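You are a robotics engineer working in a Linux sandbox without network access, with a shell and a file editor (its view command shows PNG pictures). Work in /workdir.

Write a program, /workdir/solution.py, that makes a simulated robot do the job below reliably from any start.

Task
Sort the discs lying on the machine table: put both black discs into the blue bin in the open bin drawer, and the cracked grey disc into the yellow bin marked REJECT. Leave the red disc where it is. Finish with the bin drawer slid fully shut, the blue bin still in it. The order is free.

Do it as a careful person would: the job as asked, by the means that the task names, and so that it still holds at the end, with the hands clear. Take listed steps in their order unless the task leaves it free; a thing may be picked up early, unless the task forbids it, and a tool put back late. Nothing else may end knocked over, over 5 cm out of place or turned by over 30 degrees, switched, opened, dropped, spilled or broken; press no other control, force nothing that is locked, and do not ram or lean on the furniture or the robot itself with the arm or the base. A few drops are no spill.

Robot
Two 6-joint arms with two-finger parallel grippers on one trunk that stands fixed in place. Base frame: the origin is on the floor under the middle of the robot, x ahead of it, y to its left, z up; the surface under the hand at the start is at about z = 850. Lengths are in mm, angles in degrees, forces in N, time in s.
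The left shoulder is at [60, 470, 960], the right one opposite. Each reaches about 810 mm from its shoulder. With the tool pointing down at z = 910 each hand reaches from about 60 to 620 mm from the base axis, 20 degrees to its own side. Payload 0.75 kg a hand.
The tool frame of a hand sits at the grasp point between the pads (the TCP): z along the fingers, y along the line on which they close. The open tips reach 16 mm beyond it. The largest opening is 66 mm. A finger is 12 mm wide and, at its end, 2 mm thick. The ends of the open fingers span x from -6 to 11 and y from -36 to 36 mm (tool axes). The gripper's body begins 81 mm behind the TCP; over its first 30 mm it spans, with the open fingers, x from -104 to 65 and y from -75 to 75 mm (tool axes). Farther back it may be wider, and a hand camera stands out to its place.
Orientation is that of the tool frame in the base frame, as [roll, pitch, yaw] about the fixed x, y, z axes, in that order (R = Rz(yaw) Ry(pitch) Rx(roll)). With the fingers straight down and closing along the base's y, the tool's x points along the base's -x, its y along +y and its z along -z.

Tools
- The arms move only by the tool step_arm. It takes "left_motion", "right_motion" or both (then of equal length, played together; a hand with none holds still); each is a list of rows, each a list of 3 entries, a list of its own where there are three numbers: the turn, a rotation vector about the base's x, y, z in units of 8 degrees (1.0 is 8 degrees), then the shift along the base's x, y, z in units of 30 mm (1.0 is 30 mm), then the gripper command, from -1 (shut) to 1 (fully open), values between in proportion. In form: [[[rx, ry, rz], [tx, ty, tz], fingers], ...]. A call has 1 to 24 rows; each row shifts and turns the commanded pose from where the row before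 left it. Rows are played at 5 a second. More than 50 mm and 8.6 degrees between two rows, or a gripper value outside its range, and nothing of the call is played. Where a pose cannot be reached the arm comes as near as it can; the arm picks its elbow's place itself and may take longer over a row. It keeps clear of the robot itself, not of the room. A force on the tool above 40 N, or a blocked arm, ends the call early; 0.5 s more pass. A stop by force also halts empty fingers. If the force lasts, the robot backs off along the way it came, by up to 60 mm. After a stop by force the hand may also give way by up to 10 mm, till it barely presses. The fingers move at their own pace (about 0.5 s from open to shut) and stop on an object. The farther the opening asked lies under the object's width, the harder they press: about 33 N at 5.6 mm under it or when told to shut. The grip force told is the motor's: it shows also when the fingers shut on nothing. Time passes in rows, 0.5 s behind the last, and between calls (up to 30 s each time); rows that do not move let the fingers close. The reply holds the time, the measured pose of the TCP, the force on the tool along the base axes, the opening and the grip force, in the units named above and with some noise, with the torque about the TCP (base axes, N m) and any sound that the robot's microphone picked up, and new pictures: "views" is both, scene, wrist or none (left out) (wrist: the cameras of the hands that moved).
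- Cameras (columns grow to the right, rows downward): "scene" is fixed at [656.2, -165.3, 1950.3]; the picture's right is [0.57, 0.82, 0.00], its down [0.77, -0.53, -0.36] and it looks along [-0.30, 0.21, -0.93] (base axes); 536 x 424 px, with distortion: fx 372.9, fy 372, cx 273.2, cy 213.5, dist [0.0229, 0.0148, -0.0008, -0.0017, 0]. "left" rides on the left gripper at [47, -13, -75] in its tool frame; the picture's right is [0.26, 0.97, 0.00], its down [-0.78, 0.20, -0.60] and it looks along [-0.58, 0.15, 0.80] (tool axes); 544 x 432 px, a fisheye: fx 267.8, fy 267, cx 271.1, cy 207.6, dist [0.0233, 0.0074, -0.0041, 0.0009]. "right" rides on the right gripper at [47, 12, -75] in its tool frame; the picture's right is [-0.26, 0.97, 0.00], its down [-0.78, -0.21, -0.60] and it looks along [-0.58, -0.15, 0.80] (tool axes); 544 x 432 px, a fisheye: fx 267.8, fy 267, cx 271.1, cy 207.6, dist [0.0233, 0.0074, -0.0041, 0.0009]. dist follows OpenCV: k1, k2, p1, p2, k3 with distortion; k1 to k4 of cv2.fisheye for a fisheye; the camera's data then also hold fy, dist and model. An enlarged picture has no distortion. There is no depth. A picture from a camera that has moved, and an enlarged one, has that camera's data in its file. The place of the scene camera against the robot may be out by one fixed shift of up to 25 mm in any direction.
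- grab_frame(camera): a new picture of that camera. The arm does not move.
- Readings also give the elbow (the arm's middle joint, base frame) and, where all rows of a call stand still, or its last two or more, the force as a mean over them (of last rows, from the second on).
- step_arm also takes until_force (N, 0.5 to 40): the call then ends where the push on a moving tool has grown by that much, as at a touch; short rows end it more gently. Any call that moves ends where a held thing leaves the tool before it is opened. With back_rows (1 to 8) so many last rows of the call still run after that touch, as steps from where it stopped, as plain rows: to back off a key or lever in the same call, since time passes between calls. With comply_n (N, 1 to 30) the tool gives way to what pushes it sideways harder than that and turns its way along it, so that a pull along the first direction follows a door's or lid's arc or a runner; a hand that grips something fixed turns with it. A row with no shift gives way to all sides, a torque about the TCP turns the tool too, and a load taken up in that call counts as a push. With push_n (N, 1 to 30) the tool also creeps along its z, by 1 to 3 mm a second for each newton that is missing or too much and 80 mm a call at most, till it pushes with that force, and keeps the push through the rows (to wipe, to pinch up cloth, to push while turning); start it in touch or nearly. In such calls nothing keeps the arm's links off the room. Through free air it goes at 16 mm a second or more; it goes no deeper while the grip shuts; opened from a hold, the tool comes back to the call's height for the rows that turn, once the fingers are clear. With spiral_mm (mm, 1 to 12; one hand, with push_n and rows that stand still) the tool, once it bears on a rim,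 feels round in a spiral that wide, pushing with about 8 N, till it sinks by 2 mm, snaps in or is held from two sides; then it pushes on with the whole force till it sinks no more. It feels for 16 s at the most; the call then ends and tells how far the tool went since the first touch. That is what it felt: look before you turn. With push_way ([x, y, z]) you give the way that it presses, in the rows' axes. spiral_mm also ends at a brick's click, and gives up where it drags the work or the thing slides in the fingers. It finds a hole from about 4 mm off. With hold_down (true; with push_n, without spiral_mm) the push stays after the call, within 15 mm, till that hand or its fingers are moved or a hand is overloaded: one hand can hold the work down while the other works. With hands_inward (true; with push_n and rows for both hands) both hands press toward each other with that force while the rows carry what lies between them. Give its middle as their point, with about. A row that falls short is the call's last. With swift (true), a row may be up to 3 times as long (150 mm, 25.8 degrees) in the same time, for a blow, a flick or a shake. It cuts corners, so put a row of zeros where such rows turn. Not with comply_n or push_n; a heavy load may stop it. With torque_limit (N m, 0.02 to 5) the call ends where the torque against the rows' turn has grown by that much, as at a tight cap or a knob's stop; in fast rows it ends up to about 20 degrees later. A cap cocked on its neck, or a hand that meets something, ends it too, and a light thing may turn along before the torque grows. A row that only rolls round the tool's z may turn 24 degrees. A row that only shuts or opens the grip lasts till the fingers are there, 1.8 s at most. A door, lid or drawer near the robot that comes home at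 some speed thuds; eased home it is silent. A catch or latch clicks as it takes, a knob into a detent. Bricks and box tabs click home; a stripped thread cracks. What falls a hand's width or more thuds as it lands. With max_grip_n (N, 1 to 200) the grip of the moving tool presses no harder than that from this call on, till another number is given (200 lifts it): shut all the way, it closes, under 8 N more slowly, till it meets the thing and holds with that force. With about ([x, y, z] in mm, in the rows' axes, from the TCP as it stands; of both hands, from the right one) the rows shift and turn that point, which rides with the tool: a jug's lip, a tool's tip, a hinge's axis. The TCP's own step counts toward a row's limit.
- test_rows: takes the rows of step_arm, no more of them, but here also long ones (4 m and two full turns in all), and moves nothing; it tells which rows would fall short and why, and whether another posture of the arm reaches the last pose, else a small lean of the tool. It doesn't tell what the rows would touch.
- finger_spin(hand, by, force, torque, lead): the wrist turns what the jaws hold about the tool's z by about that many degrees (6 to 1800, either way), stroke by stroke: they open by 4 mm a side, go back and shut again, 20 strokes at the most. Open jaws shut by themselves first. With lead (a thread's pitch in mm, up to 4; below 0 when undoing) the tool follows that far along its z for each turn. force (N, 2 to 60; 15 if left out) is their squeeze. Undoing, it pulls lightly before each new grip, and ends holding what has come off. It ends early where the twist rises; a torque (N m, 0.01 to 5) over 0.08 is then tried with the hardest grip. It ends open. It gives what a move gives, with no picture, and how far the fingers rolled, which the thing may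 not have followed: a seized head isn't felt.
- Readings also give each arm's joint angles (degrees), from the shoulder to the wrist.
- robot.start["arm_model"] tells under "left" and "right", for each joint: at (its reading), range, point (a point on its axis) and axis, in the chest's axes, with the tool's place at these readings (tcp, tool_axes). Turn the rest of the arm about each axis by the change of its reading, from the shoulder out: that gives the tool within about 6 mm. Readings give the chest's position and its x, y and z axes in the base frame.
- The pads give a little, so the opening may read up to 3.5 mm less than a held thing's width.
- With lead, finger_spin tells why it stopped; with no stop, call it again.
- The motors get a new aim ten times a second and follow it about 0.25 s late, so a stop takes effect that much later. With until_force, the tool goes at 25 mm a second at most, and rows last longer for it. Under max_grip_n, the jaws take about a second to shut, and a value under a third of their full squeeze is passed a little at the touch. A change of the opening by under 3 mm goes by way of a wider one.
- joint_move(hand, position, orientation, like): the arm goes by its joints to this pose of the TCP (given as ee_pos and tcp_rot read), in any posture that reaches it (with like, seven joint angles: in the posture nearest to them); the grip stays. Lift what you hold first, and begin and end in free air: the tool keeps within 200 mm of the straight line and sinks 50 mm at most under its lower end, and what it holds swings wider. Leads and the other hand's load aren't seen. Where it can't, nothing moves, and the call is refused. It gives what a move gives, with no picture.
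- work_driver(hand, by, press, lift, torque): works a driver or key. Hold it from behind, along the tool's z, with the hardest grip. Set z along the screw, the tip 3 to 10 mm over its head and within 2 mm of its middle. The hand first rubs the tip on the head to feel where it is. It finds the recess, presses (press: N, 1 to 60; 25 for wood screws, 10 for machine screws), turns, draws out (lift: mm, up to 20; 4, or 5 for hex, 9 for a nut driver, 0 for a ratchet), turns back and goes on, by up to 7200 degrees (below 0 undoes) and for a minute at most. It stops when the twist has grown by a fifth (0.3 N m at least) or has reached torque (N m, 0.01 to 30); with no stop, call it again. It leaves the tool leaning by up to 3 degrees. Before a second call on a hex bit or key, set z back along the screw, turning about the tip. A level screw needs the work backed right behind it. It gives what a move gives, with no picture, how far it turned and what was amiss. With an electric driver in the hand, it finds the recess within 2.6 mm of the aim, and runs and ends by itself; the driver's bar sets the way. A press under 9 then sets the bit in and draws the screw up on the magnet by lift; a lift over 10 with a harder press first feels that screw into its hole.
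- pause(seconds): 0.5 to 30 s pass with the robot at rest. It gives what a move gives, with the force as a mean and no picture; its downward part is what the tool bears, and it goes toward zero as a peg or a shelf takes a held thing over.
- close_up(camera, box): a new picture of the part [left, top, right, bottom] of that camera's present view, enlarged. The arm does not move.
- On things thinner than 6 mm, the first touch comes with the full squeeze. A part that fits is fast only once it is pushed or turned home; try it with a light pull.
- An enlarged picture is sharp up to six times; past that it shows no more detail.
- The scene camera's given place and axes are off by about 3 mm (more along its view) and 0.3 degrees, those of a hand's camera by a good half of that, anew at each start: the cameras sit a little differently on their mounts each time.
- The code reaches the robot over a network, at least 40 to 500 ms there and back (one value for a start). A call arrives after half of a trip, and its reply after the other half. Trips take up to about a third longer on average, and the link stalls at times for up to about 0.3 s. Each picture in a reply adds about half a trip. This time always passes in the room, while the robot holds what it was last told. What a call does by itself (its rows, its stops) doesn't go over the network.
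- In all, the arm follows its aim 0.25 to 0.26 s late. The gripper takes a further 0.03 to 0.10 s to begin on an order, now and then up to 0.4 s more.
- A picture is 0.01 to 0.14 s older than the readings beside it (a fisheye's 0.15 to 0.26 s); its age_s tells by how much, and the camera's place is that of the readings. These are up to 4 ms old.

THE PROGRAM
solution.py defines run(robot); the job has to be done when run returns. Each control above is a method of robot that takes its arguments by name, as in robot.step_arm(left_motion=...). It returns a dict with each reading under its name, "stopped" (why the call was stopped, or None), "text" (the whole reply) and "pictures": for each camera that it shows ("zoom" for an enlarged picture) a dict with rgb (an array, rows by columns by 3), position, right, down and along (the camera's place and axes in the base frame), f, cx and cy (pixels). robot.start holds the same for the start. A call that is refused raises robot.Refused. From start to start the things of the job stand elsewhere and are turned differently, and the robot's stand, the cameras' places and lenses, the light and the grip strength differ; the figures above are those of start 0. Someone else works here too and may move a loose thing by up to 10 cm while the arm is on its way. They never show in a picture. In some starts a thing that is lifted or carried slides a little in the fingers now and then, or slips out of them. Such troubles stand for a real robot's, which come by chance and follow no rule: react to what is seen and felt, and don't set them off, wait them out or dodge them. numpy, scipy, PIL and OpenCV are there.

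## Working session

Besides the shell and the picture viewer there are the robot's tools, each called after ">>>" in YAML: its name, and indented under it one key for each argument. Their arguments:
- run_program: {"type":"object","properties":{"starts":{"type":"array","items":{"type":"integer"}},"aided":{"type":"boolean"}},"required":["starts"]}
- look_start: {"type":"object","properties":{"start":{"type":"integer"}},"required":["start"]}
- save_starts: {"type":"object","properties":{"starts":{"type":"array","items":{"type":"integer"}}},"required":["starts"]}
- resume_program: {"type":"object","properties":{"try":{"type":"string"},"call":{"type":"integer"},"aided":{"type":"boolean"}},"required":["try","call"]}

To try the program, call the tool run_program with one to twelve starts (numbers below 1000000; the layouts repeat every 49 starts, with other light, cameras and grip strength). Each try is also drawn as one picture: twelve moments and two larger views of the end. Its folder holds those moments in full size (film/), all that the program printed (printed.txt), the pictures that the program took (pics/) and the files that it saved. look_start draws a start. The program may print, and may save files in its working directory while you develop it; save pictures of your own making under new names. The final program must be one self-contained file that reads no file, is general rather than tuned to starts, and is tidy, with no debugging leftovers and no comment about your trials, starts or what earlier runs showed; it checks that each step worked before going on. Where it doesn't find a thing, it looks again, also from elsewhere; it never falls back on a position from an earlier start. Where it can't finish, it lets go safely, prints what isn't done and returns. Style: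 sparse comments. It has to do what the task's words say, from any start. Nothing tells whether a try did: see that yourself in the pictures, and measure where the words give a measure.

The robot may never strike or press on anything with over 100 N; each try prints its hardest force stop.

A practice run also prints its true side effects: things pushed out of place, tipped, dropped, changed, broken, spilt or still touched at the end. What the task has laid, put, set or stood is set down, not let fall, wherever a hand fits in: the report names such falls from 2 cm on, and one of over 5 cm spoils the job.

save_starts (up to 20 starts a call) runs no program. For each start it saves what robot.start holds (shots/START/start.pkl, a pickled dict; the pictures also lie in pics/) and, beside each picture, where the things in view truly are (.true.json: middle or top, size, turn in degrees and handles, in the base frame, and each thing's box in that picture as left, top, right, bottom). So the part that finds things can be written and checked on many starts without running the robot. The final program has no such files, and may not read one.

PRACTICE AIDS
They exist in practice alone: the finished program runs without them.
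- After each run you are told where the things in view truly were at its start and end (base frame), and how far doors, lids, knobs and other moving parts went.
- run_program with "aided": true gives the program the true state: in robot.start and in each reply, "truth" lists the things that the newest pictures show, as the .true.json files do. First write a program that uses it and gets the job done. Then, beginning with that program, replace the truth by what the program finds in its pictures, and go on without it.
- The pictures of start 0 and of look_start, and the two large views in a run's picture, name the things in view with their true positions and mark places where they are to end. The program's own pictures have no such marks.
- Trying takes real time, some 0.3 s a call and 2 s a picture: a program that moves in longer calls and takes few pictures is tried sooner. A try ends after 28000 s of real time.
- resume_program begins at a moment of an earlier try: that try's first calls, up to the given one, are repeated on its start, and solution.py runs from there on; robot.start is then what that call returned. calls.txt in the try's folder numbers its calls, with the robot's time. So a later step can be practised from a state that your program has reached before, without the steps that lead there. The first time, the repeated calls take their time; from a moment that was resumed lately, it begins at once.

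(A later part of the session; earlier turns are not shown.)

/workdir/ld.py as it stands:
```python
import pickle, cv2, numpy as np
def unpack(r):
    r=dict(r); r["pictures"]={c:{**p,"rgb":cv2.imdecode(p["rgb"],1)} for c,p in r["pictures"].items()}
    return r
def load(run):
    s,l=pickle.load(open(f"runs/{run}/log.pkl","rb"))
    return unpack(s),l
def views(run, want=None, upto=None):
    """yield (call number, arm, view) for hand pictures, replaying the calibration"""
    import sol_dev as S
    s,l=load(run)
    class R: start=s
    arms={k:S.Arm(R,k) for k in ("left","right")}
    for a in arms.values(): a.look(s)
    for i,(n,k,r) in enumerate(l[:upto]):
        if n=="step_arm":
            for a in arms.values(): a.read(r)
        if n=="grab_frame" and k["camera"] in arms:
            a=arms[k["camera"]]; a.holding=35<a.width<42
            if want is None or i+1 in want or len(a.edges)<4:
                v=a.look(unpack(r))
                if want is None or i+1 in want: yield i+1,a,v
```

```bash
cd /workdir && cat src/c_job.py
```

```text
# ---------------------------------------------------------------- the job

WORK_LOW, WORK_HIGH = np.array([170.0, -660.0]), np.array([800.0, 680.0])
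TRAVEL_Z = 985.0
DRAWER_TRAVEL = 170.0


class Job:
    def __init__(self, robot):
        self.robot = robot
        self.left, self.right = Arm(robot, "left"), Arm(robot, "right")
        self.arms = (self.left, self.right)
        self.scene_shift = np.zeros(3)
        self.scene = None
        self.bins = {}
        self.handle = None
        self.open_handle = None
        self.discs = []
        self.to_sort = {"black": 2, "grey": 1}
        self.failed_grasps = []
        self.vain_searches = 0
        self.pushes = 0

    # ---- looking

    def scene_view(self, reply):
        view = View(next(iter(reply["pictures"].values())))
        view.position = view.position + self.scene_shift
        return view

    def grab_scene(self):
        self.scene = self.scene_view(self.robot.grab_frame(camera="scene"))

    def close_up(self, low, high, heights):
        """An enlarged scene picture of a block of the room, or the whole picture if it is out of view."""
        corners = self.scene.pixels(list(itertools.product((low[0], high[0]), (low[1], high[1]), heights)))
        first = np.clip(corners.min(0), 0, self.scene.size - 1)
        last = np.clip(corners.max(0), 0, self.scene.size - 1)
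        if (last - first).min() < 25:
            return self.scene
        return self.scene_view(self.robot.close_up(camera="scene", box=[int(v) for v in (*first, *last)]))

    def see_bin(self, colour):
        """A bin's pose from the scene camera, or None if it is not clearly seen."""
        blob = bin_blob(self.scene, colour, WORK_LOW, WORK_HIGH + 200)
        if blob is None:
            return None
        middle = self.scene.at_height(np.argwhere(blob).mean(0)[::-1], TABLE + 50)
        view = self.close_up(middle - 115, middle + 115, (TABLE, TABLE + 90))
        found = fit_bin(view, colour, middle[:2] - 80, middle[:2] + 80)
        return found if found and found.match > 0.75 else None

    def in_drawer(self, point):
        x, y = point[:2] - self.handle[:2]
        return HANDLE_TO_FRONT < x < 235 and abs(y) < 205

    def settle(self, disc, view):
        """Put a disc on whatever it lies on; None if that is its own bin or outside the work area."""
        for colour, bin_ in self.bins.items():
            top = view.along_sight(disc.top, bin_.foot[2] + BIN_FLOOR + DISC_HEIGHT)
            if bin_.holds(top):
                return None if colour == BIN_FOR.get(disc.kind) else Disc(disc.kind, top, disc.score)
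        top = view.along_sight(disc.top, DRAWER_FLOOR + DISC_HEIGHT)
        if self.in_drawer(top):
            return Disc(disc.kind, top, disc.score)
        return disc if disc.top[0] < self.handle[0] + 150 else None

    def loose_discs(self, views, low=WORK_LOW, high=WORK_HIGH):
        found = (self.settle(d, views[0]) for d in find_discs(views, low, high, TABLE + DISC_HEIGHT) if d.kind)
        return [d for d in found if d is not None and d.score > 0.55]

    def survey(self):
        """With both arms out of the way, find the drawer, the bins and the loose discs."""
        for arm in self.arms:
            self.park(arm)
        self.grab_scene()
        cuts = np.linspace(-560, 560, 4)
        views = [self.close_up((220, y0 - 25), (660, y1 + 25), (TABLE,)) for y0, y1 in zip(cuts, cuts[1:])]
        views.append(self.scene)
        self.handle = find_handle(views, (350, -300), (850, 600))
        self.bins = {colour: found for colour in BIN_HSV if (found := self.see_bin(colour))}
        self.discs = []
        if self.handle is None or len(self.bins) < 2:
            self.search()
        self.discs = self.loose_discs(views)
        print("  survey", self.handle, self.bins, self.discs)  # DEV

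    def lookouts(self):
        """Hand pictures that together cover the table."""
        for arm in self.arms:
            for x, y in ((300, 480), (420, 330), (520, 280), (380, 150), (280, 20)):
                self.travel(arm, np.array([x, arm.outward * y, 1040.0]), leaning(0.0, 0.25, -0.5 * arm.outward))
                yield arm.look()
            self.park(arm)

    def search(self):
        """Look with the hands for whatever the scene camera does not show."""
        views = list(self.lookouts())
        for view in views:
            if self.handle is None:
                self.handle = find_handle([view], view.position - 300, view.position + 300)
        for colour in set(BIN_HSV) - set(self.bins):
            found = [fit_bin(view, colour, WORK_LOW, WORK_HIGH + 200) for view in views]
            found = [trace_bin(view, colour, bin_) for view, bin_ in zip(views, found) if bin_]
            if any(bin_.match > 0.6 for bin_ in found):
                self.bins[colour] = max(found, key=lambda bin_: bin_.match)
        if self.handle is None or len(self.bins) < 2:
            raise Setback("the drawer or a bin was not found")
        for view in views:
            self.discs += [d for d in self.loose_discs([view], view.position - 260, view.position + 260)
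                           if all(apart(d.top, e.top) > 30 for e in self.discs)]

    def calibrate(self):
        """Learn each hand's lean, and the scene camera's shift from discs that the hands see too."""
        seen = []
        for arm in self.arms:
            if not arm.edges:
                arm.look(self.robot.start)
            for x, y, yaw in ((330, 230, -0.3), (400, 330, 0.3)):
                self.travel(arm, np.array([x, arm.outward * y, 1070.0]), leaning(arm.outward * yaw, 0.15, 0.0))
                seen.append(arm.look())
            self.park(arm)
        self.survey()
        pairs = [(far.top, near.top) for view in seen
                 for near in self.loose_discs([view], view.position - 280, view.position + 280)
                 for far in self.discs if far.kind == near.kind and apart(far.top, near.top) < 45]
        if pairs:
            far, near = np.array(pairs).transpose(1, 0, 2)
            slant = (far - self.scene.position)[:, :2] / (self.scene.position[2] - TABLE)
            self.scene_shift = least_squares(
                lambda s: np.append((far - near)[:, :2] + s[:2] + s[2] * slant, s[2] / 4),
                np.append(np.median(near - far, 0)[:2], 0), loss="soft_l1", f_scale=4).x
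        print("shift", len(pairs), self.scene_shift, [np.degrees(a.offsets).round(1) for a in self.arms])  # DEV
        return True

    # ---- moving about

    def obstacles(self, discs=()):
        boxes = drawer_parts(self.handle) + [wall for bin_ in self.bins.values() for wall in bin_walls(bin_)]
        return boxes + [Box(d.foot, yaw, (-19, -8, 0), (19, 8, DISC_HEIGHT))
                        for d in discs for yaw in np.radians([0, 45, 90, 135])]

    def rise(self, arm, z=TRAVEL_Z):
        """Draw the hand back along its fingers up to height z."""
        tip, rotation = arm.tip, arm.rotation
        if tip[2] < z - 20:
            arm.go(arm.within_reach(tip + rotation[:, 2] * (z - tip[2]) / min(rotation[2, 2], -0.8), rotation),
                   rotation, step=20)

    def travel(self, arm, tip, rotation):
        """Go up, across above everything on the table, and down along the fingers."""
        self.rise(arm)
        above = tip + rotation[:, 2] * max(0, TRAVEL_Z - tip[2]) / min(rotation[2, 2], -0.8)
        arm.go(arm.within_reach(above, rotation), rotation)
        if tip[2] < TRAVEL_Z:
            arm.go(arm.within_reach(tip, rotation), rotation, step=20)

    def park(self, arm):
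        bearing = arm.outward * np.radians(60)
        tip = arm.shoulder + spin(bearing) @ [250, 0, 130]
        if np.linalg.norm(arm.tip - tip) > 40:
            self.travel(arm, tip, leaning(bearing))

    # ---- picking

    def failures_at(self, point):
        return [rotation for place, rotation in self.failed_grasps if apart(place, point) < 25]

    def plan_grasp(self, arm, foot, others):
        """The roomiest way to set the finger ends level on either side of a disc: (cost, rotation, opening)."""
        bearing = arm.bearing(foot)
        options = []
        for twist, lean in itertools.product(np.radians(range(-150, 151, 15)), (0, 7, 14, 20, -10, 30, 40)):
            yaw = bearing + twist
            rotation = leaning(yaw, np.radians(lean), yaw)
            if max(arm.stretch(foot + h * UP, rotation) for h in (0, 30)) < EASY_REACH:
                awkward = 0.3 * abs(lean) + 0.8 * max(0, lean - 20) + 1.2 * abs(wrap(yaw - bearing / 2))
                tried = sum(np.linalg.norm(turn_vector(rotation @ r.T)) < 0.5 for r in self.failures_at(foot))
                options.append((awkward + 12 * tried, rotation))
        if not options or apart(foot, arm.shoulder) < 170:
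            return None
        rotations = np.array([rotation for _, rotation in options])
        plans = []
        for opening, price in ((64.0, 0.0), (52.0, 4.0)):
            room = clearance(foot + hand_points(opening) @ rotations.transpose(0, 2, 1), self.obstacles(others))
            plans += [(awkward + price + 2 * max(0, 16 - gap), rotation, opening)
                      for (awkward, rotation), gap in zip(options, room) if gap > 1]
        return min(plans, key=lambda plan: plan[0], default=None)

    def spot_disc(self, arm, disc, radius):
        """Find a disc again from the hand; its shadow changes colours, so only red rules one out."""
        view = arm.look()
        found = [refine_disc(view, Disc(disc.kind, d.top, d.score))
                 for d in find_discs([view], disc.top - radius - 30, disc.top + radius + 30, disc.top[2])
                 if d.kind != "red" and apart(d.top, disc.top) < radius]
        print("  spot", found)  # DEV
        if not any(d.score > 0.35 for d in found):
            raise Setback("the %s disc is not seen where it was" % disc.kind)
        return max(found, key=lambda d: d.score)

    def press_down(self, arm, surface):
        """Lower the hand in small steps until it rests lightly on a surface near the given height."""
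        stalled = 0
        for _ in range(16):
            z = arm.tip[2]
            if not arm.nudge([0, 0, -2.5]):
                return
            stalled = stalled + 1 if z - arm.tip[2] < 0.7 else 0
            if stalled >= (3 if arm.tip[2] < surface + 10 else 7):
                arm.nudge([0, 0, 4.0])
                return
        raise Setback("the hand did not meet the surface")

    def check_yellow_bin(self):
        """Notice if the yellow bin has been moved since it was last placed."""
        self.grab_scene()
        blob = bin_blob(self.scene, "yellow", WORK_LOW, WORK_HIGH)
        expected = grow(self.scene.cover(self.bins["yellow"].place(BIN_CORNERS)), 4)
        if blob is not None and (blob & ~expected).sum() > 0.08 * expected.sum():
            raise Setback("the yellow bin has been moved")

    def pick(self, arm, disc, rotation, opening):
        # A leaning finger meets the table with one corner; that corner should be beside the disc's middle.
        lean, along = rotation[2, 0], rotation[:, 2]
        ends = 5 * abs(lean) * UP + np.clip(12 * lean, -2.5, 2.5) * rotation[:, 0]
        arm.grip = 2 * opening / FULL_OPEN - 1
        self.travel(arm, disc.foot + ends - 95 * along, rotation)
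        self.check_yellow_bin()
        disc = self.spot_disc(arm, disc, 25)
        for _ in range(3):
            arm.go(disc.foot + ends - 52 * along, rotation, step=15, trim=True)
            arm.go(disc.foot + ends - 28 * along, rotation, step=10, trim=True)
            disc = self.spot_disc(arm, disc, 20)
            arm.go(disc.foot + ends - 15 * along, rotation, step=5, trim=True)
            arm.move(disc.foot + ends + 6 * UP, rotation, step=3, trim=True)
            self.press_down(arm, disc.foot[2] + ends[2])
            disc = self.spot_disc(arm, disc, 20)
            miss = (arm.tip - disc.foot - ends) @ rotation
            print("touch miss", miss.round(1), "tilt", np.degrees(turn_vector(rotation.T @ arm.rotation)).round(1), "foot", disc.foot.round(1), "lag", arm.lag.round(1))  # DEV
            if abs(miss[0]) < 4.5 and abs(miss[1]) < opening / 2 - DISC_RADIUS and miss[2] > -11:
                break
            arm.go(arm.within_reach(disc.foot + ends - 110 * along, rotation), rotation, step=15)
        else:
            raise Setback("the fingers did not come down beside the disc")
        arm.set_fingers(0)
        print("closed", arm.width)  # DEV
        if not 34 < arm.width < 43:
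            raise Setback("the fingers did not close on the disc")
        arm.holding = True
        arm.nudge(-30 * along, rows=4)

    # ---- placing

    def plan_set_down(self, arm, bin_, pile):
        """The lowest roomy pose for letting go in a bin: (cost, tip, rotation), or None."""
        boxes = bin_walls(bin_) + [box for box in self.obstacles() if not bin_.holds(box.origin)]
        grounds = [(np.maximum(relief(boxes, bin_, margin), BIN_FLOOR + pile + 1), price)
                   for margin, price in ((1, 22), (3, 11), (5, 5), (8, 2), (11, 0))]
        points = np.concatenate([hand_points(RELEASE_OPEN), HELD_DISC])
        spots = np.array(list(itertools.product(range(-36, 34, 3), range(-12, 13, 4))))
        bearing = arm.bearing(bin_.foot)
        best = (np.inf, None, None)
        for lean, yaw, side in itertools.product(range(0, 43, 3), range(0, 360, 15), (0, -20, 20)):
            rotation = leaning(bin_.yaw + np.radians(yaw), np.radians(lean), bearing + np.radians(side))
            if (side and not lean) or arm.stretch(bin_.foot, rotation) > REACH + 30:
                continue
            twist = abs(arm.twist(bin_.foot, rotation)[0])
            if twist > np.radians(150) or 0.15 * lean + twist > best[0]:
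                continue
            local = points @ rotation.T @ spin(bin_.yaw)
            cells = spots[:, None] + np.round(local[:, :2]).astype(int) + RELIEF_SPAN
            for ground, price in grounds:
                heights = (ground[cells[..., 0], cells[..., 1]] - local[:, 2]).max(1)
                tips = bin_.place(np.column_stack([spots, heights]))
                stretch = np.maximum(*(arm.stretch(tips - d * rotation[:, 2], rotation) for d in (0, 50)))
                cost = (np.interp(heights, [0, 20, 38, 68], [0, 10, 28, 100], right=np.inf)
                        + np.interp(stretch, [EASY_REACH, REACH], [0, 3], right=np.inf)
                        + 0.15 * lean + twist + 0.05 * np.abs(spots).sum(1))
                if cost.min() >= best[0]:
                    break
                if cost.min() + price < best[0]:
                    best = (cost.min() + price, tips[cost.argmin()], rotation)
        return best if np.isfinite(best[0]) else None

    def spot_bin(self, arm, colour):
        """Place a bin from the hand above it; False if it had to be found anew, and only roughly."""
        view, known = arm.look(), self.bins[colour]
        found = max((trace_bin(view, colour, Bin(known.foot, known.yaw + flip)) for flip in (0, np.pi)),
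                    key=lambda bin_: bin_.match + 0.1 * np.cos(bin_.yaw - known.yaw))
        print("bin", colour, found, "was", known)  # DEV
        if found.match > 0.7:
            self.bins[colour] = found
            return True
        self.grab_scene()
        self.bins[colour] = (self.see_bin(colour)
                             or fit_bin(view, colour, known.foot[:2] - 170, known.foot[:2] + 170) or known)
        return False

    def lower_into(self, arm, tip, rotation):
        """Go down along the fingers in stages; True if the hand gets close enough to let go."""
        for height in (100, 75, 52, 34, 20, 9, 0):
            goal = arm.within_reach(tip - height * rotation[:, 2], rotation)
            free = arm.move(goal, rotation, step=10 if height > 50 else 5, trim=True)
            print("  lower", height, ((arm.tip - goal) @ rotation).round(1), np.degrees(turn_vector(rotation.T @ arm.rotation)).round(1), arm.lag.round(1))  # DEV
            if not free or (height < 50 and (goal - arm.tip) @ rotation[:, 2] > 7):
                break
        return arm.tip[2] - tip[2] < 12 and apart(arm.tip, tip) < 15

    def put_in_bin(self, arm, kind):
        """Set the held disc down in its bin; False if it is still held."""
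        colour = BIN_FOR[kind]
        pile = DISC_HEIGHT if kind == "black" and self.to_sort[kind] < 2 else 0.0
        plan = self.plan_set_down(arm, self.bins[colour], pile)
        for _ in range(5):
            if plan is None:
                break
            _, hover, hover_rotation = plan
            self.travel(arm, hover - 130 * hover_rotation[:, 2], hover_rotation)
            sure = self.spot_bin(arm, colour)
            plan = self.plan_set_down(arm, self.bins[colour], pile)
            if not sure or plan is None:
                continue
            _, tip, rotation = plan
            print("set down", plan[0], (plan[1] - self.bins[colour].foot) @ spin(self.bins[colour].yaw), plan[2][:, 2], plan[2][:, 0])  # DEV
            if apart(hover, tip) > 35 or np.linalg.norm(turn_vector(rotation @ hover_rotation.T)) > 0.4:
                self.travel(arm, tip - 130 * rotation[:, 2], rotation)
            if not self.lower_into(arm, tip, rotation):
                continue
            arm.set_fingers(RELEASE_OPEN)
            arm.move(tip - 50 * rotation[:, 2], rotation, step=8)
            self.rise(arm, TRAVEL_Z + 15)
            covered = floor_covered(arm.look(), colour, self.bins[colour])
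            print("  covered", covered)  # DEV
            if covered < 300:
                raise Setback("the %s disc is not seen in the %s bin" % (kind, colour))
            self.to_sort[kind] -= 1
            return True
        return False

    def free_spot(self, arm, others):
        """A clear place on the table for a disc, within easy reach of the other arm too."""
        spots = np.array([[x, y, TABLE] for x in self.handle[0] - np.arange(70, 215, 15) for y in range(-150, 151, 15)])
        room = clearance(spots[:, None] + 30 * UP * np.array([[0], [1]]), self.obstacles(others))
        cost = [max(apart(s, a.shoulder) for a in self.arms) + 4 * max(0, 85 - r) for s, r in zip(spots, room)]
        for spot in spots[np.argsort(cost)[:30]]:
            plan = self.plan_grasp(arm, spot, others)
            if plan:
                return spot, plan[1]
        raise Setback("there is no free place on the table")

    def put_on_table(self, arm, others):
        spot, rotation = self.free_spot(arm, others)
        self.travel(arm, spot - 70 * rotation[:, 2], rotation)
        for height in (40, 22, 9):
            arm.move(spot + height * UP, rotation, step=6, trim=True)
        self.press_down(arm, TABLE + 5)
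        arm.set_fingers(56)
        self.rise(arm)

    # ---- sorting

    def wanted(self):
        return [disc for kind, count in self.to_sort.items()
                for disc in [d for d in self.discs if d.kind == kind and len(self.failures_at(d.top)) < 5][:count]]

    def sort_next(self):
        """Take one disc to its bin, or to where the other arm can take it over; True once none is left."""
        self.survey()
        if not self.wanted():
            self.search()
        choices = []
        for arm in self.arms:
            set_down = {kind: self.plan_set_down(arm, self.bins[BIN_FOR[kind]], 0.0)
                        for kind in {d.kind for d in self.wanted()}}
            for disc in self.wanted():
                others = [d for d in self.discs if d is not disc]
                grasp = self.plan_grasp(arm, disc.foot, others)
                if grasp:
                    direct = set_down[disc.kind]
                    cost = grasp[0] + (min(direct[0], 60) if direct else 65) + 10 * len(self.failures_at(disc.top))
                    choices.append((cost, arm, disc, others, grasp, direct))
        print("  choices", [(round(c[0]), c[1].side, c[2].kind, c[2].top[:2], round(c[4][0]), c[4][1][:, 2], c[4][2], c[5] is not None) for c in choices])  # DEV
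        if not choices:
            self.vain_searches += 1
            return self.vain_searches >= 2
        _, arm, disc, others, (_, rotation, opening), direct = min(choices, key=lambda choice: choice[0])
        print("take", arm.side, disc.kind, disc.top[:2], "direct" if direct else "relay")  # DEV
        self.failed_grasps.append((disc.top, rotation))
        self.pick(arm, disc, rotation, opening)
        self.failed_grasps.pop()
        self.discs = others
        if not (direct and self.put_in_bin(arm, disc.kind)):
            self.put_on_table(arm, others)
        return not any(self.to_sort.values())

    # ---- the drawer

    def push_drawer(self, arm):
        """Push on the drawer's front, beside its handle, until it is hard against its stop."""
        def pose(tip):
            lean = np.interp(apart(tip, arm.shoulder), [500, 760], np.radians([22, 52]))
            return tip, leaning(arm.bearing(tip), lean, arm.bearing(tip))

        x, y, z = self.handle + [HANDLE_TO_FRONT - 4, 115, 2]
        home = self.open_handle[0] + HANDLE_TO_FRONT - 4 + DRAWER_TRAVEL
        arm.grip = -1.0
        self.travel(arm, *pose(np.array([x - 65, y, z + 25])))
        arm.go(*pose(np.array([x - 40, y, z])), step=10, trim=True)
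        stalled = 0
        while arm.tip[0] < home + 40:
            before = arm.tip[0]
            step = np.clip(home - 16 - before, 2.0, 24.0)
            free = arm.move(*pose(np.array([before + step, y, z])), step=8, trim=True)
            print("  push", (arm.tip - [home, y, z]).round(1), arm.lag.round(1), free)  # DEV
            stalled = stalled + step if arm.tip[0] - before < 0.3 * step else 0
            if not free or stalled >= (4 if before > home - 10 else 10) + 4 * self.pushes:
                break
        self.pushes += 1
        arm.move(*pose(arm.tip + [-45, 0, 15]), step=10)
        self.rise(arm)

    def shut_drawer(self):
        """Push the drawer home; True once it is seen to stand there."""
        self.survey()
        if self.open_handle is None:
            self.open_handle = self.handle
        print("drawer moved", self.handle - self.open_handle)  # DEV
        if self.handle[0] - self.open_handle[0] > DRAWER_TRAVEL - 4:
            return True
        self.push_drawer(self.left)
        return False

    # ---- keeping on

    def recover(self):
        """Set down whatever is still held and bring the hands up."""
        for arm in self.arms:
            try:
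                if arm.holding:
                    self.put_on_table(arm, self.discs)
                if arm.tip[2] < TABLE + 25 and arm.width < 44:
                    arm.set_fingers(RELEASE_OPEN + 4)
                self.rise(arm)
            except (Setback, self.robot.Refused) as setback:
                print("While backing off: %s" % setback)

    def persist(self, step, tries):
        for _ in range(tries):
            try:
                if step():
                    return True
            except (Setback, self.robot.Refused) as setback:
                print("Looking again: %s" % setback)
                self.recover()
        return False


def run(robot):
    job = Job(robot)
    job.persist(job.calibrate, 3)
    job.persist(job.sort_next, 18)
    shut = job.persist(job.shut_drawer, 5)
    undone = ["%d %s disc(s) not in the %s bin" % (count, kind, BIN_FOR[kind])
              for kind, count in job.to_sort.items() if count]
    if not shut:
        undone.append("the drawer is not seen fully shut")
    elif not job.in_drawer(job.bins["blue"].foot):
        undone.append("the blue bin is not in the drawer")
    print("Not done: " + "; ".join(undone) if undone else "Done: the discs are sorted and the drawer is shut.")
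```

```bash
cd /workdir && ls runs | tail -15 && cat sh.py && ls runs/009_start1 && cat runs/009_start1/dev.txt | cut -c1-250 && cat runs/009_start1/calls.txt | cut -c1-160 | sed -n 30,100p
```

```text
008_start11
008_start12
008_start2
008_start22
008_start33
009_start1
009_start17
009_start22
009_start26
009_start3
009_start30
009_start33
009_start6
009_start7
009_start8
import sys
from ld import *
s,l=load(sys.argv[1])
for rg in sys.argv[2:]:
    a,b=map(int,rg.split("-"))
    for i in range(a-1,b):
        n,k,r=l[i]
        if n!="step_arm": print(i+1,n,k.get("camera")); continue
        side="left" if "left_motion" in k else "right"
        M=k[side+"_motion"]; m=np.array([x[1] for x in M]).sum(0)*30
        print(i+1,r["clock"],side[0],len(M),m.round(1),r[side+"_ee_pos"],r[side+"_tcp_rot"],r[side+"_ft_force"],r[side+"_gripper_width"],r[side+"_finger_force"],(r["stopped"] or "")[:20],[ (q,r[q]) for q in r if "sound" in q or "hear" in q])
    print()
calls.txt
dev.txt
film
film.png
log.pkl
pics
printed.txt
solution.py
[20]   survey [541. 255. 886.] {'blue': Bin([703.3 391.  862. ] -0.1 m0.98), 'yellow': Bin([477.6 -32.2 850. ] -83.3 m0.99)} [red([405. 596. 855.] 0.94), black([342. 241. 855.] 0.92), black([474. 394. 855.] 0.87), grey([451. 161. 855.] 0.84)]
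[20] shift 5 [ 3.06  1.33 -1.51] [array([-0.1, -0.2,  0.6, -0.9,  2.3]), array([-0.3, -0.2, -1.6, -1.1,  2.6])]
[26]   survey [545. 256. 886.] {'blue': Bin([706.1 391.3 862. ] -0.4 m0.98), 'yellow': Bin([480.9 -31.2 850. ] -83.3 m0.99)} [red([409. 597. 855.] 0.94), black([345. 242. 855.] 0.93), black([477. 395. 855.] 0.88), grey([454. 162. 855.] 0.85)]
[26]   choices [(16, 'left', 'black', array([345., 242.]), 0, array([ 0.,  0., -1.]), 64.0, True), (16, 'left', 'black', array([477., 395.]), 0, array([ 0.,  0., -1.]), 64.0, True), (17, 'left', 'grey', array([454., 162.]), 0, array([ 0.,  0., -1.]),
[26] take left black [345. 242.] direct
[31]   spot [black([347. 243. 851.] 0.80)]
[35]   spot [black([348. 243. 853.] 0.82)]
[46]   spot [black([347. 243. 855.] 0.81)]
[46] touch miss [ 0.2  0.8 -0.1] tilt [-0.1 -0.1  0.1] foot [347.3 243.1 849.8] lag [ 0.4 -2.  -7.9]
[47] closed 39.2
[50] STOP stopped in row 1 (left hand): the held thing left the tool; the commanded pose is now the measured one
[50] Looking again: the disc slipped out of the fingers
[57]   survey [545. 256. 886.] {'blue': Bin([706.1 391.3 862. ] -0.3 m0.98), 'yellow': Bin([480.9 -31.2 850. ] -83.3 m0.99)} [red([409. 597. 855.] 0.94), black([477. 395. 855.] 0.88), grey([454. 162. 855.] 0.85), black([344. 246. 855.] 0.85)]
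[57]   choices [(16, 'left', 'black', array([477., 395.]), 0, array([ 0.,  0., -1.]), 64.0, True), (16, 'left', 'black', array([344., 246.]), 0, array([ 0.,  0., -1.]), 64.0, True), (17, 'left', 'grey', array([454., 162.]), 0, array([ 0.,  0., -1.]),
[57] take left black [344. 246.] direct
[62]   spot [black([347. 246. 852.] 0.88)]
[66]   spot [black([346. 247. 854.] 0.90)]
[76]   spot [black([347. 247. 854.] 0.86)]
[76] touch miss [ 0.2  0.4 -0.7] tilt [-0.1 -0.6 -0. ] foot [346.8 247.1 849.3] lag [ 1.4 -0.2 -9.1]
[77] closed 38.8
[82] bin blue Bin([706.8 391.3 868.8] 0.2 m0.93) was Bin([706.1 391.3 862. ] -0.3 m0.98)
[82] set down 16.53511915813977 [15.    8.   14.23] [ 0.4  -0.05 -0.91] [ 0.01  1.   -0.05]
[83]   lower 100 [ 0.8 -1.1  1.5] [ 0.5 -0.1  0.2] [5.1 1.6 6.1]
[84] STOP stopped in row 1 (left hand): the held thing left the tool; the commanded pose is now the measured one
[84] Looking again: the disc slipped out of the fingers
[92]   survey [545. 256. 886.] {'blue': Bin([706.1 391.3 862. ] -0.4 m0.98), 'yellow': Bin([480.9 -31.2 850. ] -83.3 m0.99)} [red([409. 597. 855.] 0.94), black([477. 395. 855.] 0.87), grey([454. 162. 855.] 0.86)]
[92]   choices [(16, 'left', 'black', array([477., 395.]), 0, array([ 0.,  0., -1.]), 64.0, True), (17, 'left', 'grey', array([454., 162.]), 0, array([ 0.,  0., -1.]), 64.0, True)]
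[92] take left black [477. 395.] direct
[97]   spot [black([479. 395. 852.] 0.76)]
[101]   spot [black([479. 395. 854.] 0.82)]
[111]   spot [black([480. 395. 855.] 0.84)]
[111] touch miss [-0.3  0.9 -0.3] tilt [ 0.  -0.3  0.1] foot [479.6 395.4 849.7] lag [ -0.2  -0.7 -18.8]
[112] closed 38.9
[117] bin blue Bin([707.1 390.5 869.2] -0.4 m0.94) was Bin([706.1 391.3 862. ] -0.4 m0.98)
[117] set down 16.665220901374415 [15.    8.   14.13] [ 0.4  -0.05 -0.91] [ 0.02  1.   -0.05]
[118]   lower 100 [ 0.8 -0.7  0.6] [0.  0.  0.2] [ 2.2 -0.4 -4.4]
[119]   lower 75 [-0.1  0.5 -0.4] [-0.2 -0.2 -0.3] [ 1.9 -0.4 -5. ]
[120]   lower 52 [-0.7 -0.9 -1.5] [ 0.4 -0.1 -0.2] [ 3.3  0.1 -6.1]
[121]   lower 34 [-0.2 -0.5  0.1] [ 0.  -0.1 -0.2] [ 3.7  0.3 -5.9]
[122]   lower 20 [-0.  -0.6  1.3] [-0.1 -0.1  0.5] [ 3.7  0.4 -4.4]
[123]   lower 9 [1.1 0.5 0.2] [-0.3  0.2  0.3] [ 3.2 -0.6 -4.4]
[124]   lower 0 [1.  0.7 0.1] [ 0.   0.1 -0.3] [ 2.5 -1.6 -4.5]
[129]   covered 1716
[137]   survey [545. 256. 886.] {'blue': Bin([706.2 391.4 862. ] -0.3 m0.98), 'yellow': Bin([480.9 -31.2 850. ] -83.3 m0.99)} [red([409. 597. 855.] 0.94), grey([454. 162. 855.] 0.85)]
[137]   choices [(17, 'left', 'grey', array([454., 162.]), 0, array([ 0.,  0., -1.]), 64.0, True)]
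[137] take left grey [454. 162.] direct
[143]   spot [grey([456. 161. 858.] 0.59)]
[147]   spot [grey([457. 162. 857.] 0.77)]
[158]   spot [grey([457. 162. 857.] 0.89)]
[158] touch miss [-0.1  2.   1.4] tilt [-0.  -0.5 -0.3] foot [456.7 161.7 851.7] lag [  0.1  -0.3 -16.6]
[159] closed 38.8
[164] bin yellow Bin([482.6 -33.7 849.8] -82.8 m0.97) was Bin([480.9 -31.2 850. ] -83.3 m0.99)
[164] set down 17.88846284421085 [ 9.   4.  19.5] [ 0.26 -0.31 -0.91] [-0.96 -0.16 -0.22]
[165]   lower 100 [-0.4 -4.  -4.4] [ 0.8 -0.5  0. ] [ -0.5  -1.1 -10.8]
[166]   lower 75 [4.9 2.3 6.2] [-0.5  0.4  0. ] [ 2.7 -0.4 -3.4]
[167]   lower 52 [-0.3  0.3 -0.8] [-0.1  0.3 -0.2] [ 2.6 -1.  -4.1]
[168]   lower 34 [-2.  -1.  -1.3] [ 0.7 -0.5 -0.1] [ 1.  -0.9 -6. ]
[169]   lower 20 [0.2 2.2 1.6] [-0.3  0.1 -0.1] [ 1.  -2.4 -3.7]
[170]   lower 9 [ 0.4 -0.6 -1. ] [-0.3  0.2 -0.1] [ 1.5 -2.  -4.8]
[171]   lower 0 [ 1.5 -1.2 -0.9] [0.1 0.1 0.3] [ 3.1 -1.  -5.8]
[176]   covered 1389
[184]   survey [545. 256. 886.] {'blue': Bin([706.2 391.4 862. ] -0.3 m0.98), 'yellow': Bin([477.9 -30.1 850. ] -81.6 m0.99)} [red([409. 597. 855.] 0.94)]
[218]   choices []
[224]   survey [545. 256. 886.] {'blue': Bin([706.1 391.4 862. ] -0.4 m0.98), 'yellow': Bin([477.9 -30.1 850. ] -81.6 m0.99)} [red([409. 597. 855.] 0.94)]
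[258]   choices []
[264]   survey [545. 256. 886.] {'blue': Bin([706.1 391.4 862. ] -0.3 m0.98), 'yellow': Bin([477.9 -30.1 850. ] -81.5 m0.99)} [red([409. 597. 855.] 0.94)]
[264] drawer moved [0. 0. 0.]
[268]   push [-190.6   -0.2    1.4] [  5.4   2.2 -10.7] True
[269]   push [-167.8   -1.3   -2.1] [ 6.5  3.5 -8.7] True
[270]   push [-146.    -1.2   -1.8] [ 8.5  4.6 -6.9] True
[271]   push [-122.9   -1.2   -2. ] [ 9.4  5.8 -4.9] True
[272]   push [-97.4   0.7  -0.4] [ 7.9  5.2 -4.5] True
[273]   push [-72.6   1.2  -0.2] [ 7.1  4.  -4.3] True
[274]   push [-48.2   1.   -0.6] [ 6.7  3.  -3.7] True
[275]   push [-22.7   1.   -0.5] [ 5.2  2.  -3.1] True
[276]   push [-16.1   1.3  -0.7] [ 5.3  0.6 -2.4] True
[277]   push [-12.7   0.7  -0.4] [ 4.  -0.1 -1.9] True
[278]   push [-12.1   0.8  -0. ] [ 5.3 -0.9 -1.9] True
[279]   push [-10.1   0.5  -0.1] [ 5.3 -1.4 -1.9] True
[280]   push [-7.5  0.6 -0.1] [ 4.7 -2.  -1.7] True
[281]   push [-4.6  0.3  0. ] [ 3.8 -2.3 -1.7] True
[282]   push [-3.7 -1.   0.9] [ 4.9 -1.3 -2.6] True
[283]   push [-1.5 -1.7  1.3] [ 4.8  0.3 -3.9] True
[284]   push [ 0.3 -1.4  1.2] [ 5.   1.6 -5. ] True
[285]   push [ 3.7 -0.9  0.6] [ 3.6  2.6 -5.6] True
[286]   push [ 5.3 -0.4 -0.2] [ 4.   3.  -5.4] True
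[287]   push [ 7.3  0.1 -0.5] [ 4.   2.8 -4.9] True
[288]   push [ 7.6  0.2 -0.7] [ 5.6  2.6 -4.2] True
[289] STOP stopped in row 1 (left hand): the force on the tool passed its limit at 40 N (the readings are from after the stop); the commanded pose is now the mea
[289]   push [ 6.9 -2.  -1.6] [0. 0. 0.] False
[299]   survey [714. 256. 886.] {'blue': Bin([876.2 391.8 862. ] -0.3 m0.89), 'yellow': Bin([477.9 -30.1 850. ] -81.6 m0.99)} [red([409. 597. 855.] 0.94)]
[299] drawer moved [169.   0.   0.]
[299] Not done: 1 black disc(s) not in the blue bin
30 69.7 s step_arm
31 70.1 s grab_frame
32 72.5 s step_arm
33 74.1 s step_arm
34 75.3 s step_arm
35 75.8 s grab_frame
36 77.9 s step_arm
37 79.4 s step_arm
38 80.5 s step_arm
39 81.6 s step_arm
40 82.7 s step_arm
41 83.8 s step_arm
42 84.9 s step_arm
43 86.0 s step_arm
44 87.0 s step_arm
45 88.3 s step_arm
46 88.7 s grab_frame
47 91.3 s step_arm
48 93.0 s step_arm
49 97.4 s step_arm
50 98.5 s step_arm
51 103.8 s step_arm
52 104.2 s grab_frame
53 104.8 s close_up
54 105.3 s close_up
55 105.9 s close_up
56 106.9 s close_up
57 107.7 s close_up
58 126.8 s step_arm
59 128.1 s step_arm
60 128.6 s grab_frame
61 130.0 s step_arm
62 130.4 s grab_frame
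63 132.8 s step_arm
64 134.3 s step_arm
65 135.6 s step_arm
66 136.0 s grab_frame
67 138.2 s step_arm
68 139.9 s step_arm
69 141.0 s step_arm
70 142.1 s step_arm
71 143.2 s step_arm
72 144.3 s step_arm
73 145.3 s step_arm
74 146.4 s step_arm
75 147.7 s step_arm
76 148.1 s grab_frame
77 150.5 s step_arm
78 152.2 s step_arm
79 156.1 s step_arm
80 159.8 s step_arm
81 161.1 s step_arm
82 161.5 s grab_frame
83 167.7 s step_arm
84 168.8 s step_arm
85 174.5 s step_arm
86 176.2 s step_arm
87 176.6 s grab_frame
88 177.1 s close_up
89 177.7 s close_up
90 178.3 s close_up
91 179.4 s close_up
92 180.2 s close_up
93 197.2 s step_arm
94 198.5 s step_arm
95 198.9 s grab_frame
96 200.4 s step_arm
97 200.8 s grab_frame
98 203.3 s step_arm
99 204.8 s step_arm
100 206.1 s step_arm
```

```bash
cd /workdir && cat runs/009_start30/dev.txt | cut -c1-250 && cat runs/009_start30/calls.txt | cut -c1-160 | sed -n 80,150p
```

```text
[20]   survey [563. 193. 886.] {'blue': Bin([725.2 329.3 862. ] -0.3 m0.98), 'yellow': Bin([ 533.2 -281.4  850. ] 156.2 m0.97)} [red([426. 360. 855.] 0.96), black([330. 227. 855.] 0.95), black([426. -21. 855.] 0.91), grey([510. -99. 855.] 0.75)]
[20] shift 4 [-15.5    4.65  -7.44] [array([-0.3, -0.1, -1.8, -0.8,  2.6]), array([-0.2,  0.1, -4. ,  1.6, -1.9])]
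[26]   survey [548. 198. 886.] {'blue': Bin([709.5 333.  862. ] -0.3 m0.99), 'yellow': Bin([ 518.6 -274.3  850. ] 156.1 m0.97)} [red([412. 364. 855.] 0.96), black([316. 232. 855.] 0.94), black([412. -15. 855.] 0.89), grey([495. -93. 855.] 0.74)]
[26]   choices [(21, 'left', 'black', array([316., 232.]), 0, array([ 0.,  0., -1.]), 64.0, True), (25, 'left', 'black', array([412., -15.]), 4, array([ 0.22, -0.1 , -0.97]), 64.0, True), (93, 'left', 'grey', array([495., -93.]), 28, array([ 0.51, -0
[26] take right grey [495. -93.] direct
[32]   spot [grey([495. -92. 858.] 0.66)]
[36]   spot [grey([496. -92. 855.] 0.90)]
[46]   spot [grey([497. -93. 855.] 0.92)]
[46] touch miss [-0.5  0.7 -2.3] tilt [ 0.  -0.6  0.5] foot [496.5 -92.8 849.6] lag [  2.4   1.8 -10.9]
[47] closed 38.5
[53] bin yellow Bin([ 520.4 -276.1  849.2] 156.7 m0.99) was Bin([ 518.6 -274.3  850. ] 156.1 m0.97)
[53] set down 5.114630565098864 [-3.  4.  4.] [ 0.  0. -1.] [-0.4  -0.92  0.  ]
[54]   lower 100 [ 2.8 -1.2  0.6] [-0.1  0.   0. ] [ 0.4  4.1 13.1]
[55]   lower 75 [ 0.7 -0.1 -5.5] [ 0.5 -0.4 -0.2] [0.8 4.8 7.7]
[56]   lower 52 [ -0.9   0.  -11.4] [ 1.2 -1.2 -0.4] [ 0.9  4.2 -3.7]
[57]   lower 34 [-0.2  0.9 -2.8] [ 0.3 -0.3 -0.1] [ 1.8  3.7 -6.4]
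[58]   lower 20 [-1.2 -0.2 -1.2] [ 0.1 -0.1 -0.1] [ 1.1  2.6 -7.6]
[59]   lower 9 [-0.1  0.9  0.1] [-0.3  0.2 -0.1] [ 1.9  2.2 -7.4]
[60]   lower 0 [-1.2 -0.3 -2.8] [ 0.  -0.1 -0.3] [  1.1   1.3 -10.2]
[65]   covered 1251
[73]   survey [548. 198. 886.] {'blue': Bin([709.4 332.9 862. ] -0.3 m0.99), 'yellow': Bin([ 517.7 -276.1  850. ] 155.5 m0.97)} [red([412. 364. 855.] 0.95), black([317. 232. 855.] 0.94), black([412. -15. 855.] 0.89)]
[73]   choices [(21, 'left', 'black', array([317., 232.]), 0, array([ 0.,  0., -1.]), 64.0, True), (25, 'left', 'black', array([412., -15.]), 4, array([ 0.22, -0.1 , -0.97]), 64.0, True), (67, 'right', 'black', array([412., -15.]), 2, array([ 0.11,  
[73] take left black [317. 232.] direct
[78]   spot [black([318. 230. 845.] 0.75)]
[82]   spot [black([318. 230. 846.] 0.85)]
[90]   spot [black([319. 230. 847.] 0.78)]
[90] touch miss [ 0.1 -0.4 -7.9] tilt [ 0.  -0.6  0.3] foot [318.6 229.9 841.6] lag [  1.2  -0.9 -13.3]
[91] STOP stopped in row 1 (left hand): the force on the tool passed its limit at 40 N (the readings are from after the stop); the commanded pose is now the mea
[92] closed 38.8
[97] bin blue Bin([706.2 332.9 861. ] -0.3 m0.96) was Bin([709.4 332.9 862. ] -0.3 m0.99)
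[97] set down 19.5737688056668 [18.    4.   19.65] [ 0.44 -0.09 -0.89] [ 0.03  1.   -0.09]
[98]   lower 100 [ 1.5  3.9 -4.3] [-0.1 -0.2  0.2] [-4.  -4.  -1.6]
[99]   lower 75 [ 0.8 -1.6  1.7] [ 0.3 -0.1  0.2] [-3.4 -4.6  0.7]
[100]   lower 52 [ 0.  -3.9  3.1] [ 0.8 -0.   0.2] [-1.5 -4.3  5.1]
[101]   lower 34 [0.  0.6 0.8] [-0.3  0.  -0.2] [-2.3 -4.2  5.6]
[102] Looking again: the disc slipped out of the fingers
[103] STOP stopped in row 1 (left hand): the held thing left the tool; the commanded pose is now the measured one
[103] While backing off: the left arm was stopped on its way
[112]   survey [548. 198. 886.] {'blue': Bin([709.4 332.1 862. ] -0.5 m0.99), 'yellow': Bin([ 517.7 -276.1  850. ] 155.4 m0.97)} [red([412. 364. 855.] 0.96), black([412. -15. 855.] 0.89)]
[112]   choices [(25, 'left', 'black', array([412., -15.]), 4, array([ 0.22, -0.1 , -0.97]), 64.0, True), (67, 'right', 'black', array([412., -15.]), 2, array([ 0.11,  0.05, -0.99]), 64.0, False)]
[112] take left black [412. -15.] direct
[118]   spot [black([416. -21. 843.] 0.77)]
[122]   spot [black([416. -21. 846.] 0.81)]
[130]   spot [black([415. -21. 847.] 0.81)]
[130] touch miss [-2.9 -1.3 -6.3] tilt [ 0.2 -0.5  0.5] foot [415.  -21.2 842.1] lag [  1.2  -1.  -19.1]
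[131] closed 38.7
[134] STOP stopped in row 14 (left hand): the held thing left the tool; the commanded pose is now the measured one
[134] Looking again: the disc slipped out of the fingers
[142]   survey [548. 198. 886.] {'blue': Bin([709.4 332.1 862. ] -0.4 m0.98), 'yellow': Bin([ 517.7 -276.1  850. ] 155.5 m0.97)} [red([412. 364. 855.] 0.96), black([604. 224. 867.] 0.67)]
[142]   choices []
[148]   survey [548. 198. 886.] {'blue': Bin([709.4 332.1 862. ] -0.5 m0.99), 'yellow': Bin([ 517.7 -276.1  850. ] 155.5 m0.97)} [red([412. 364. 855.] 0.95), black([604. 224. 867.] 0.68)]
[148]   choices []
[154]   survey [548. 198. 886.] {'blue': Bin([709.4 332.1 862. ] -0.5 m0.99), 'yellow': Bin([ 517.7 -276.1  850. ] 155.4 m0.97)} [red([412. 364. 855.] 0.95), black([ 514. -282.  858.] 0.92), black([604. 224. 867.] 0.67)]
[154] drawer moved [0. 0. 0.]
[158]   push [-190.1   -0.8   -0.9] [ 5.2  0.6 -9.3] True
[159]   push [-166.7   -0.3   -0.8] [ 5.8  0.9 -8.6] True
[160]   push [-143.5   -0.8   -1. ] [ 6.5  1.7 -7.6] True
[161]   push [-119.5   -1.1   -1.4] [ 6.4  2.7 -6.3] True
[162]   push [-95.7  -1.5  -1.5] [ 6.6  4.2 -4.8] True
[163]   push [-70.8  -1.2  -1. ] [ 5.6  5.3 -3.9] True
[164]   push [-47.1  -0.9  -0.7] [ 5.8  6.2 -3.2] True
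[165]   push [-23.1  -0.5  -0.3] [ 5.8  6.7 -3. ] True
[166]   push [-16.4   0.1   0.2] [ 6.2  6.5 -3.2] True
[167]   push [-13.4   0.4   0.2] [ 5.2  6.1 -3.3] True
[168]   push [-11.    1.2   0.6] [ 4.8  4.9 -3.9] True
[169]   push [-9.3  1.2  0.5] [ 5.1  3.6 -4.5] True
[170]   push [-6.3  1.2  0.4] [ 4.1  2.4 -4.8] True
[171]   push [-4.   1.4  0.5] [ 3.8  1.  -5.4] True
[172]   push [-0.9  0.8  0.7] [ 2.8  0.2 -6. ] True
[173]   push [ 1.1 -1.2  0. ] [ 2.8  1.4 -6. ] True
[174]   push [ 2.  -1.5 -0.2] [ 3.8  2.8 -5.8] True
[175] STOP stopped in row 1 (left hand): the force on the tool passed its limit at 40 N (the readings are from after the stop); the commanded pose is now the mea
[175]   push [ 2.  -1.5 -0.7] [0. 0. 0.] False
[185]   survey [716. 197. 886.] {'blue': Bin([875.8 332.2 862. ] 1.1 m0.98), 'yellow': Bin([ 517.8 -276.   850. ] 155.5 m0.97)} [red([412. 364. 855.] 0.95)]
[185] drawer moved [168.  -1.   0.]
[185] Not done: 2 black disc(s) not in the blue bin
80 132.8 s step_arm
81 133.8 s step_arm
82 133.9 s grab_frame
83 135.7 s step_arm
84 137.1 s step_arm
85 137.9 s step_arm
86 138.7 s step_arm
87 139.5 s step_arm
88 140.3 s step_arm
89 141.3 s step_arm
90 141.3 s grab_frame
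91 142.9 s step_arm
92 144.1 s step_arm
93 145.5 s step_arm
94 149.7 s step_arm
95 153.3 s step_arm
96 154.3 s step_arm
97 154.4 s grab_frame
98 161.1 s step_arm
99 162.3 s step_arm
100 163.5 s step_arm
101 164.9 s step_arm
102 166.1 s step_arm
103 166.9 s step_arm
104 168.5 s step_arm
105 173.9 s step_arm
106 175.4 s step_arm
107 175.5 s grab_frame
108 175.7 s close_up
109 175.8 s close_up
110 175.9 s close_up
111 176.5 s close_up
112 176.9 s close_up
113 188.4 s step_arm
114 192.2 s step_arm
115 193.4 s step_arm
116 193.5 s grab_frame
117 194.6 s step_arm
118 194.7 s grab_frame
119 197.1 s step_arm
120 198.3 s step_arm
121 199.3 s step_arm
122 199.3 s grab_frame
123 200.8 s step_arm
124 202.0 s step_arm
125 202.8 s step_arm
126 203.7 s step_arm
127 204.5 s step_arm
128 205.3 s step_arm
129 206.3 s step_arm
130 206.4 s grab_frame
131 208.1 s step_arm
132 209.5 s step_arm
133 213.8 s step_arm
134 217.1 s step_arm
135 222.5 s step_arm
136 224.9 s step_arm
137 225.0 s grab_frame
138 225.1 s close_up
139 225.2 s close_up
140 225.4 s close_up
141 226.0 s close_up
142 226.3 s close_up
143 232.7 s grab_frame
144 232.9 s close_up
145 233.0 s close_up
146 233.2 s close_up
147 233.8 s close_up
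148 234.1 s close_up
149 240.7 s grab_frame
150 240.9 s close_up
```

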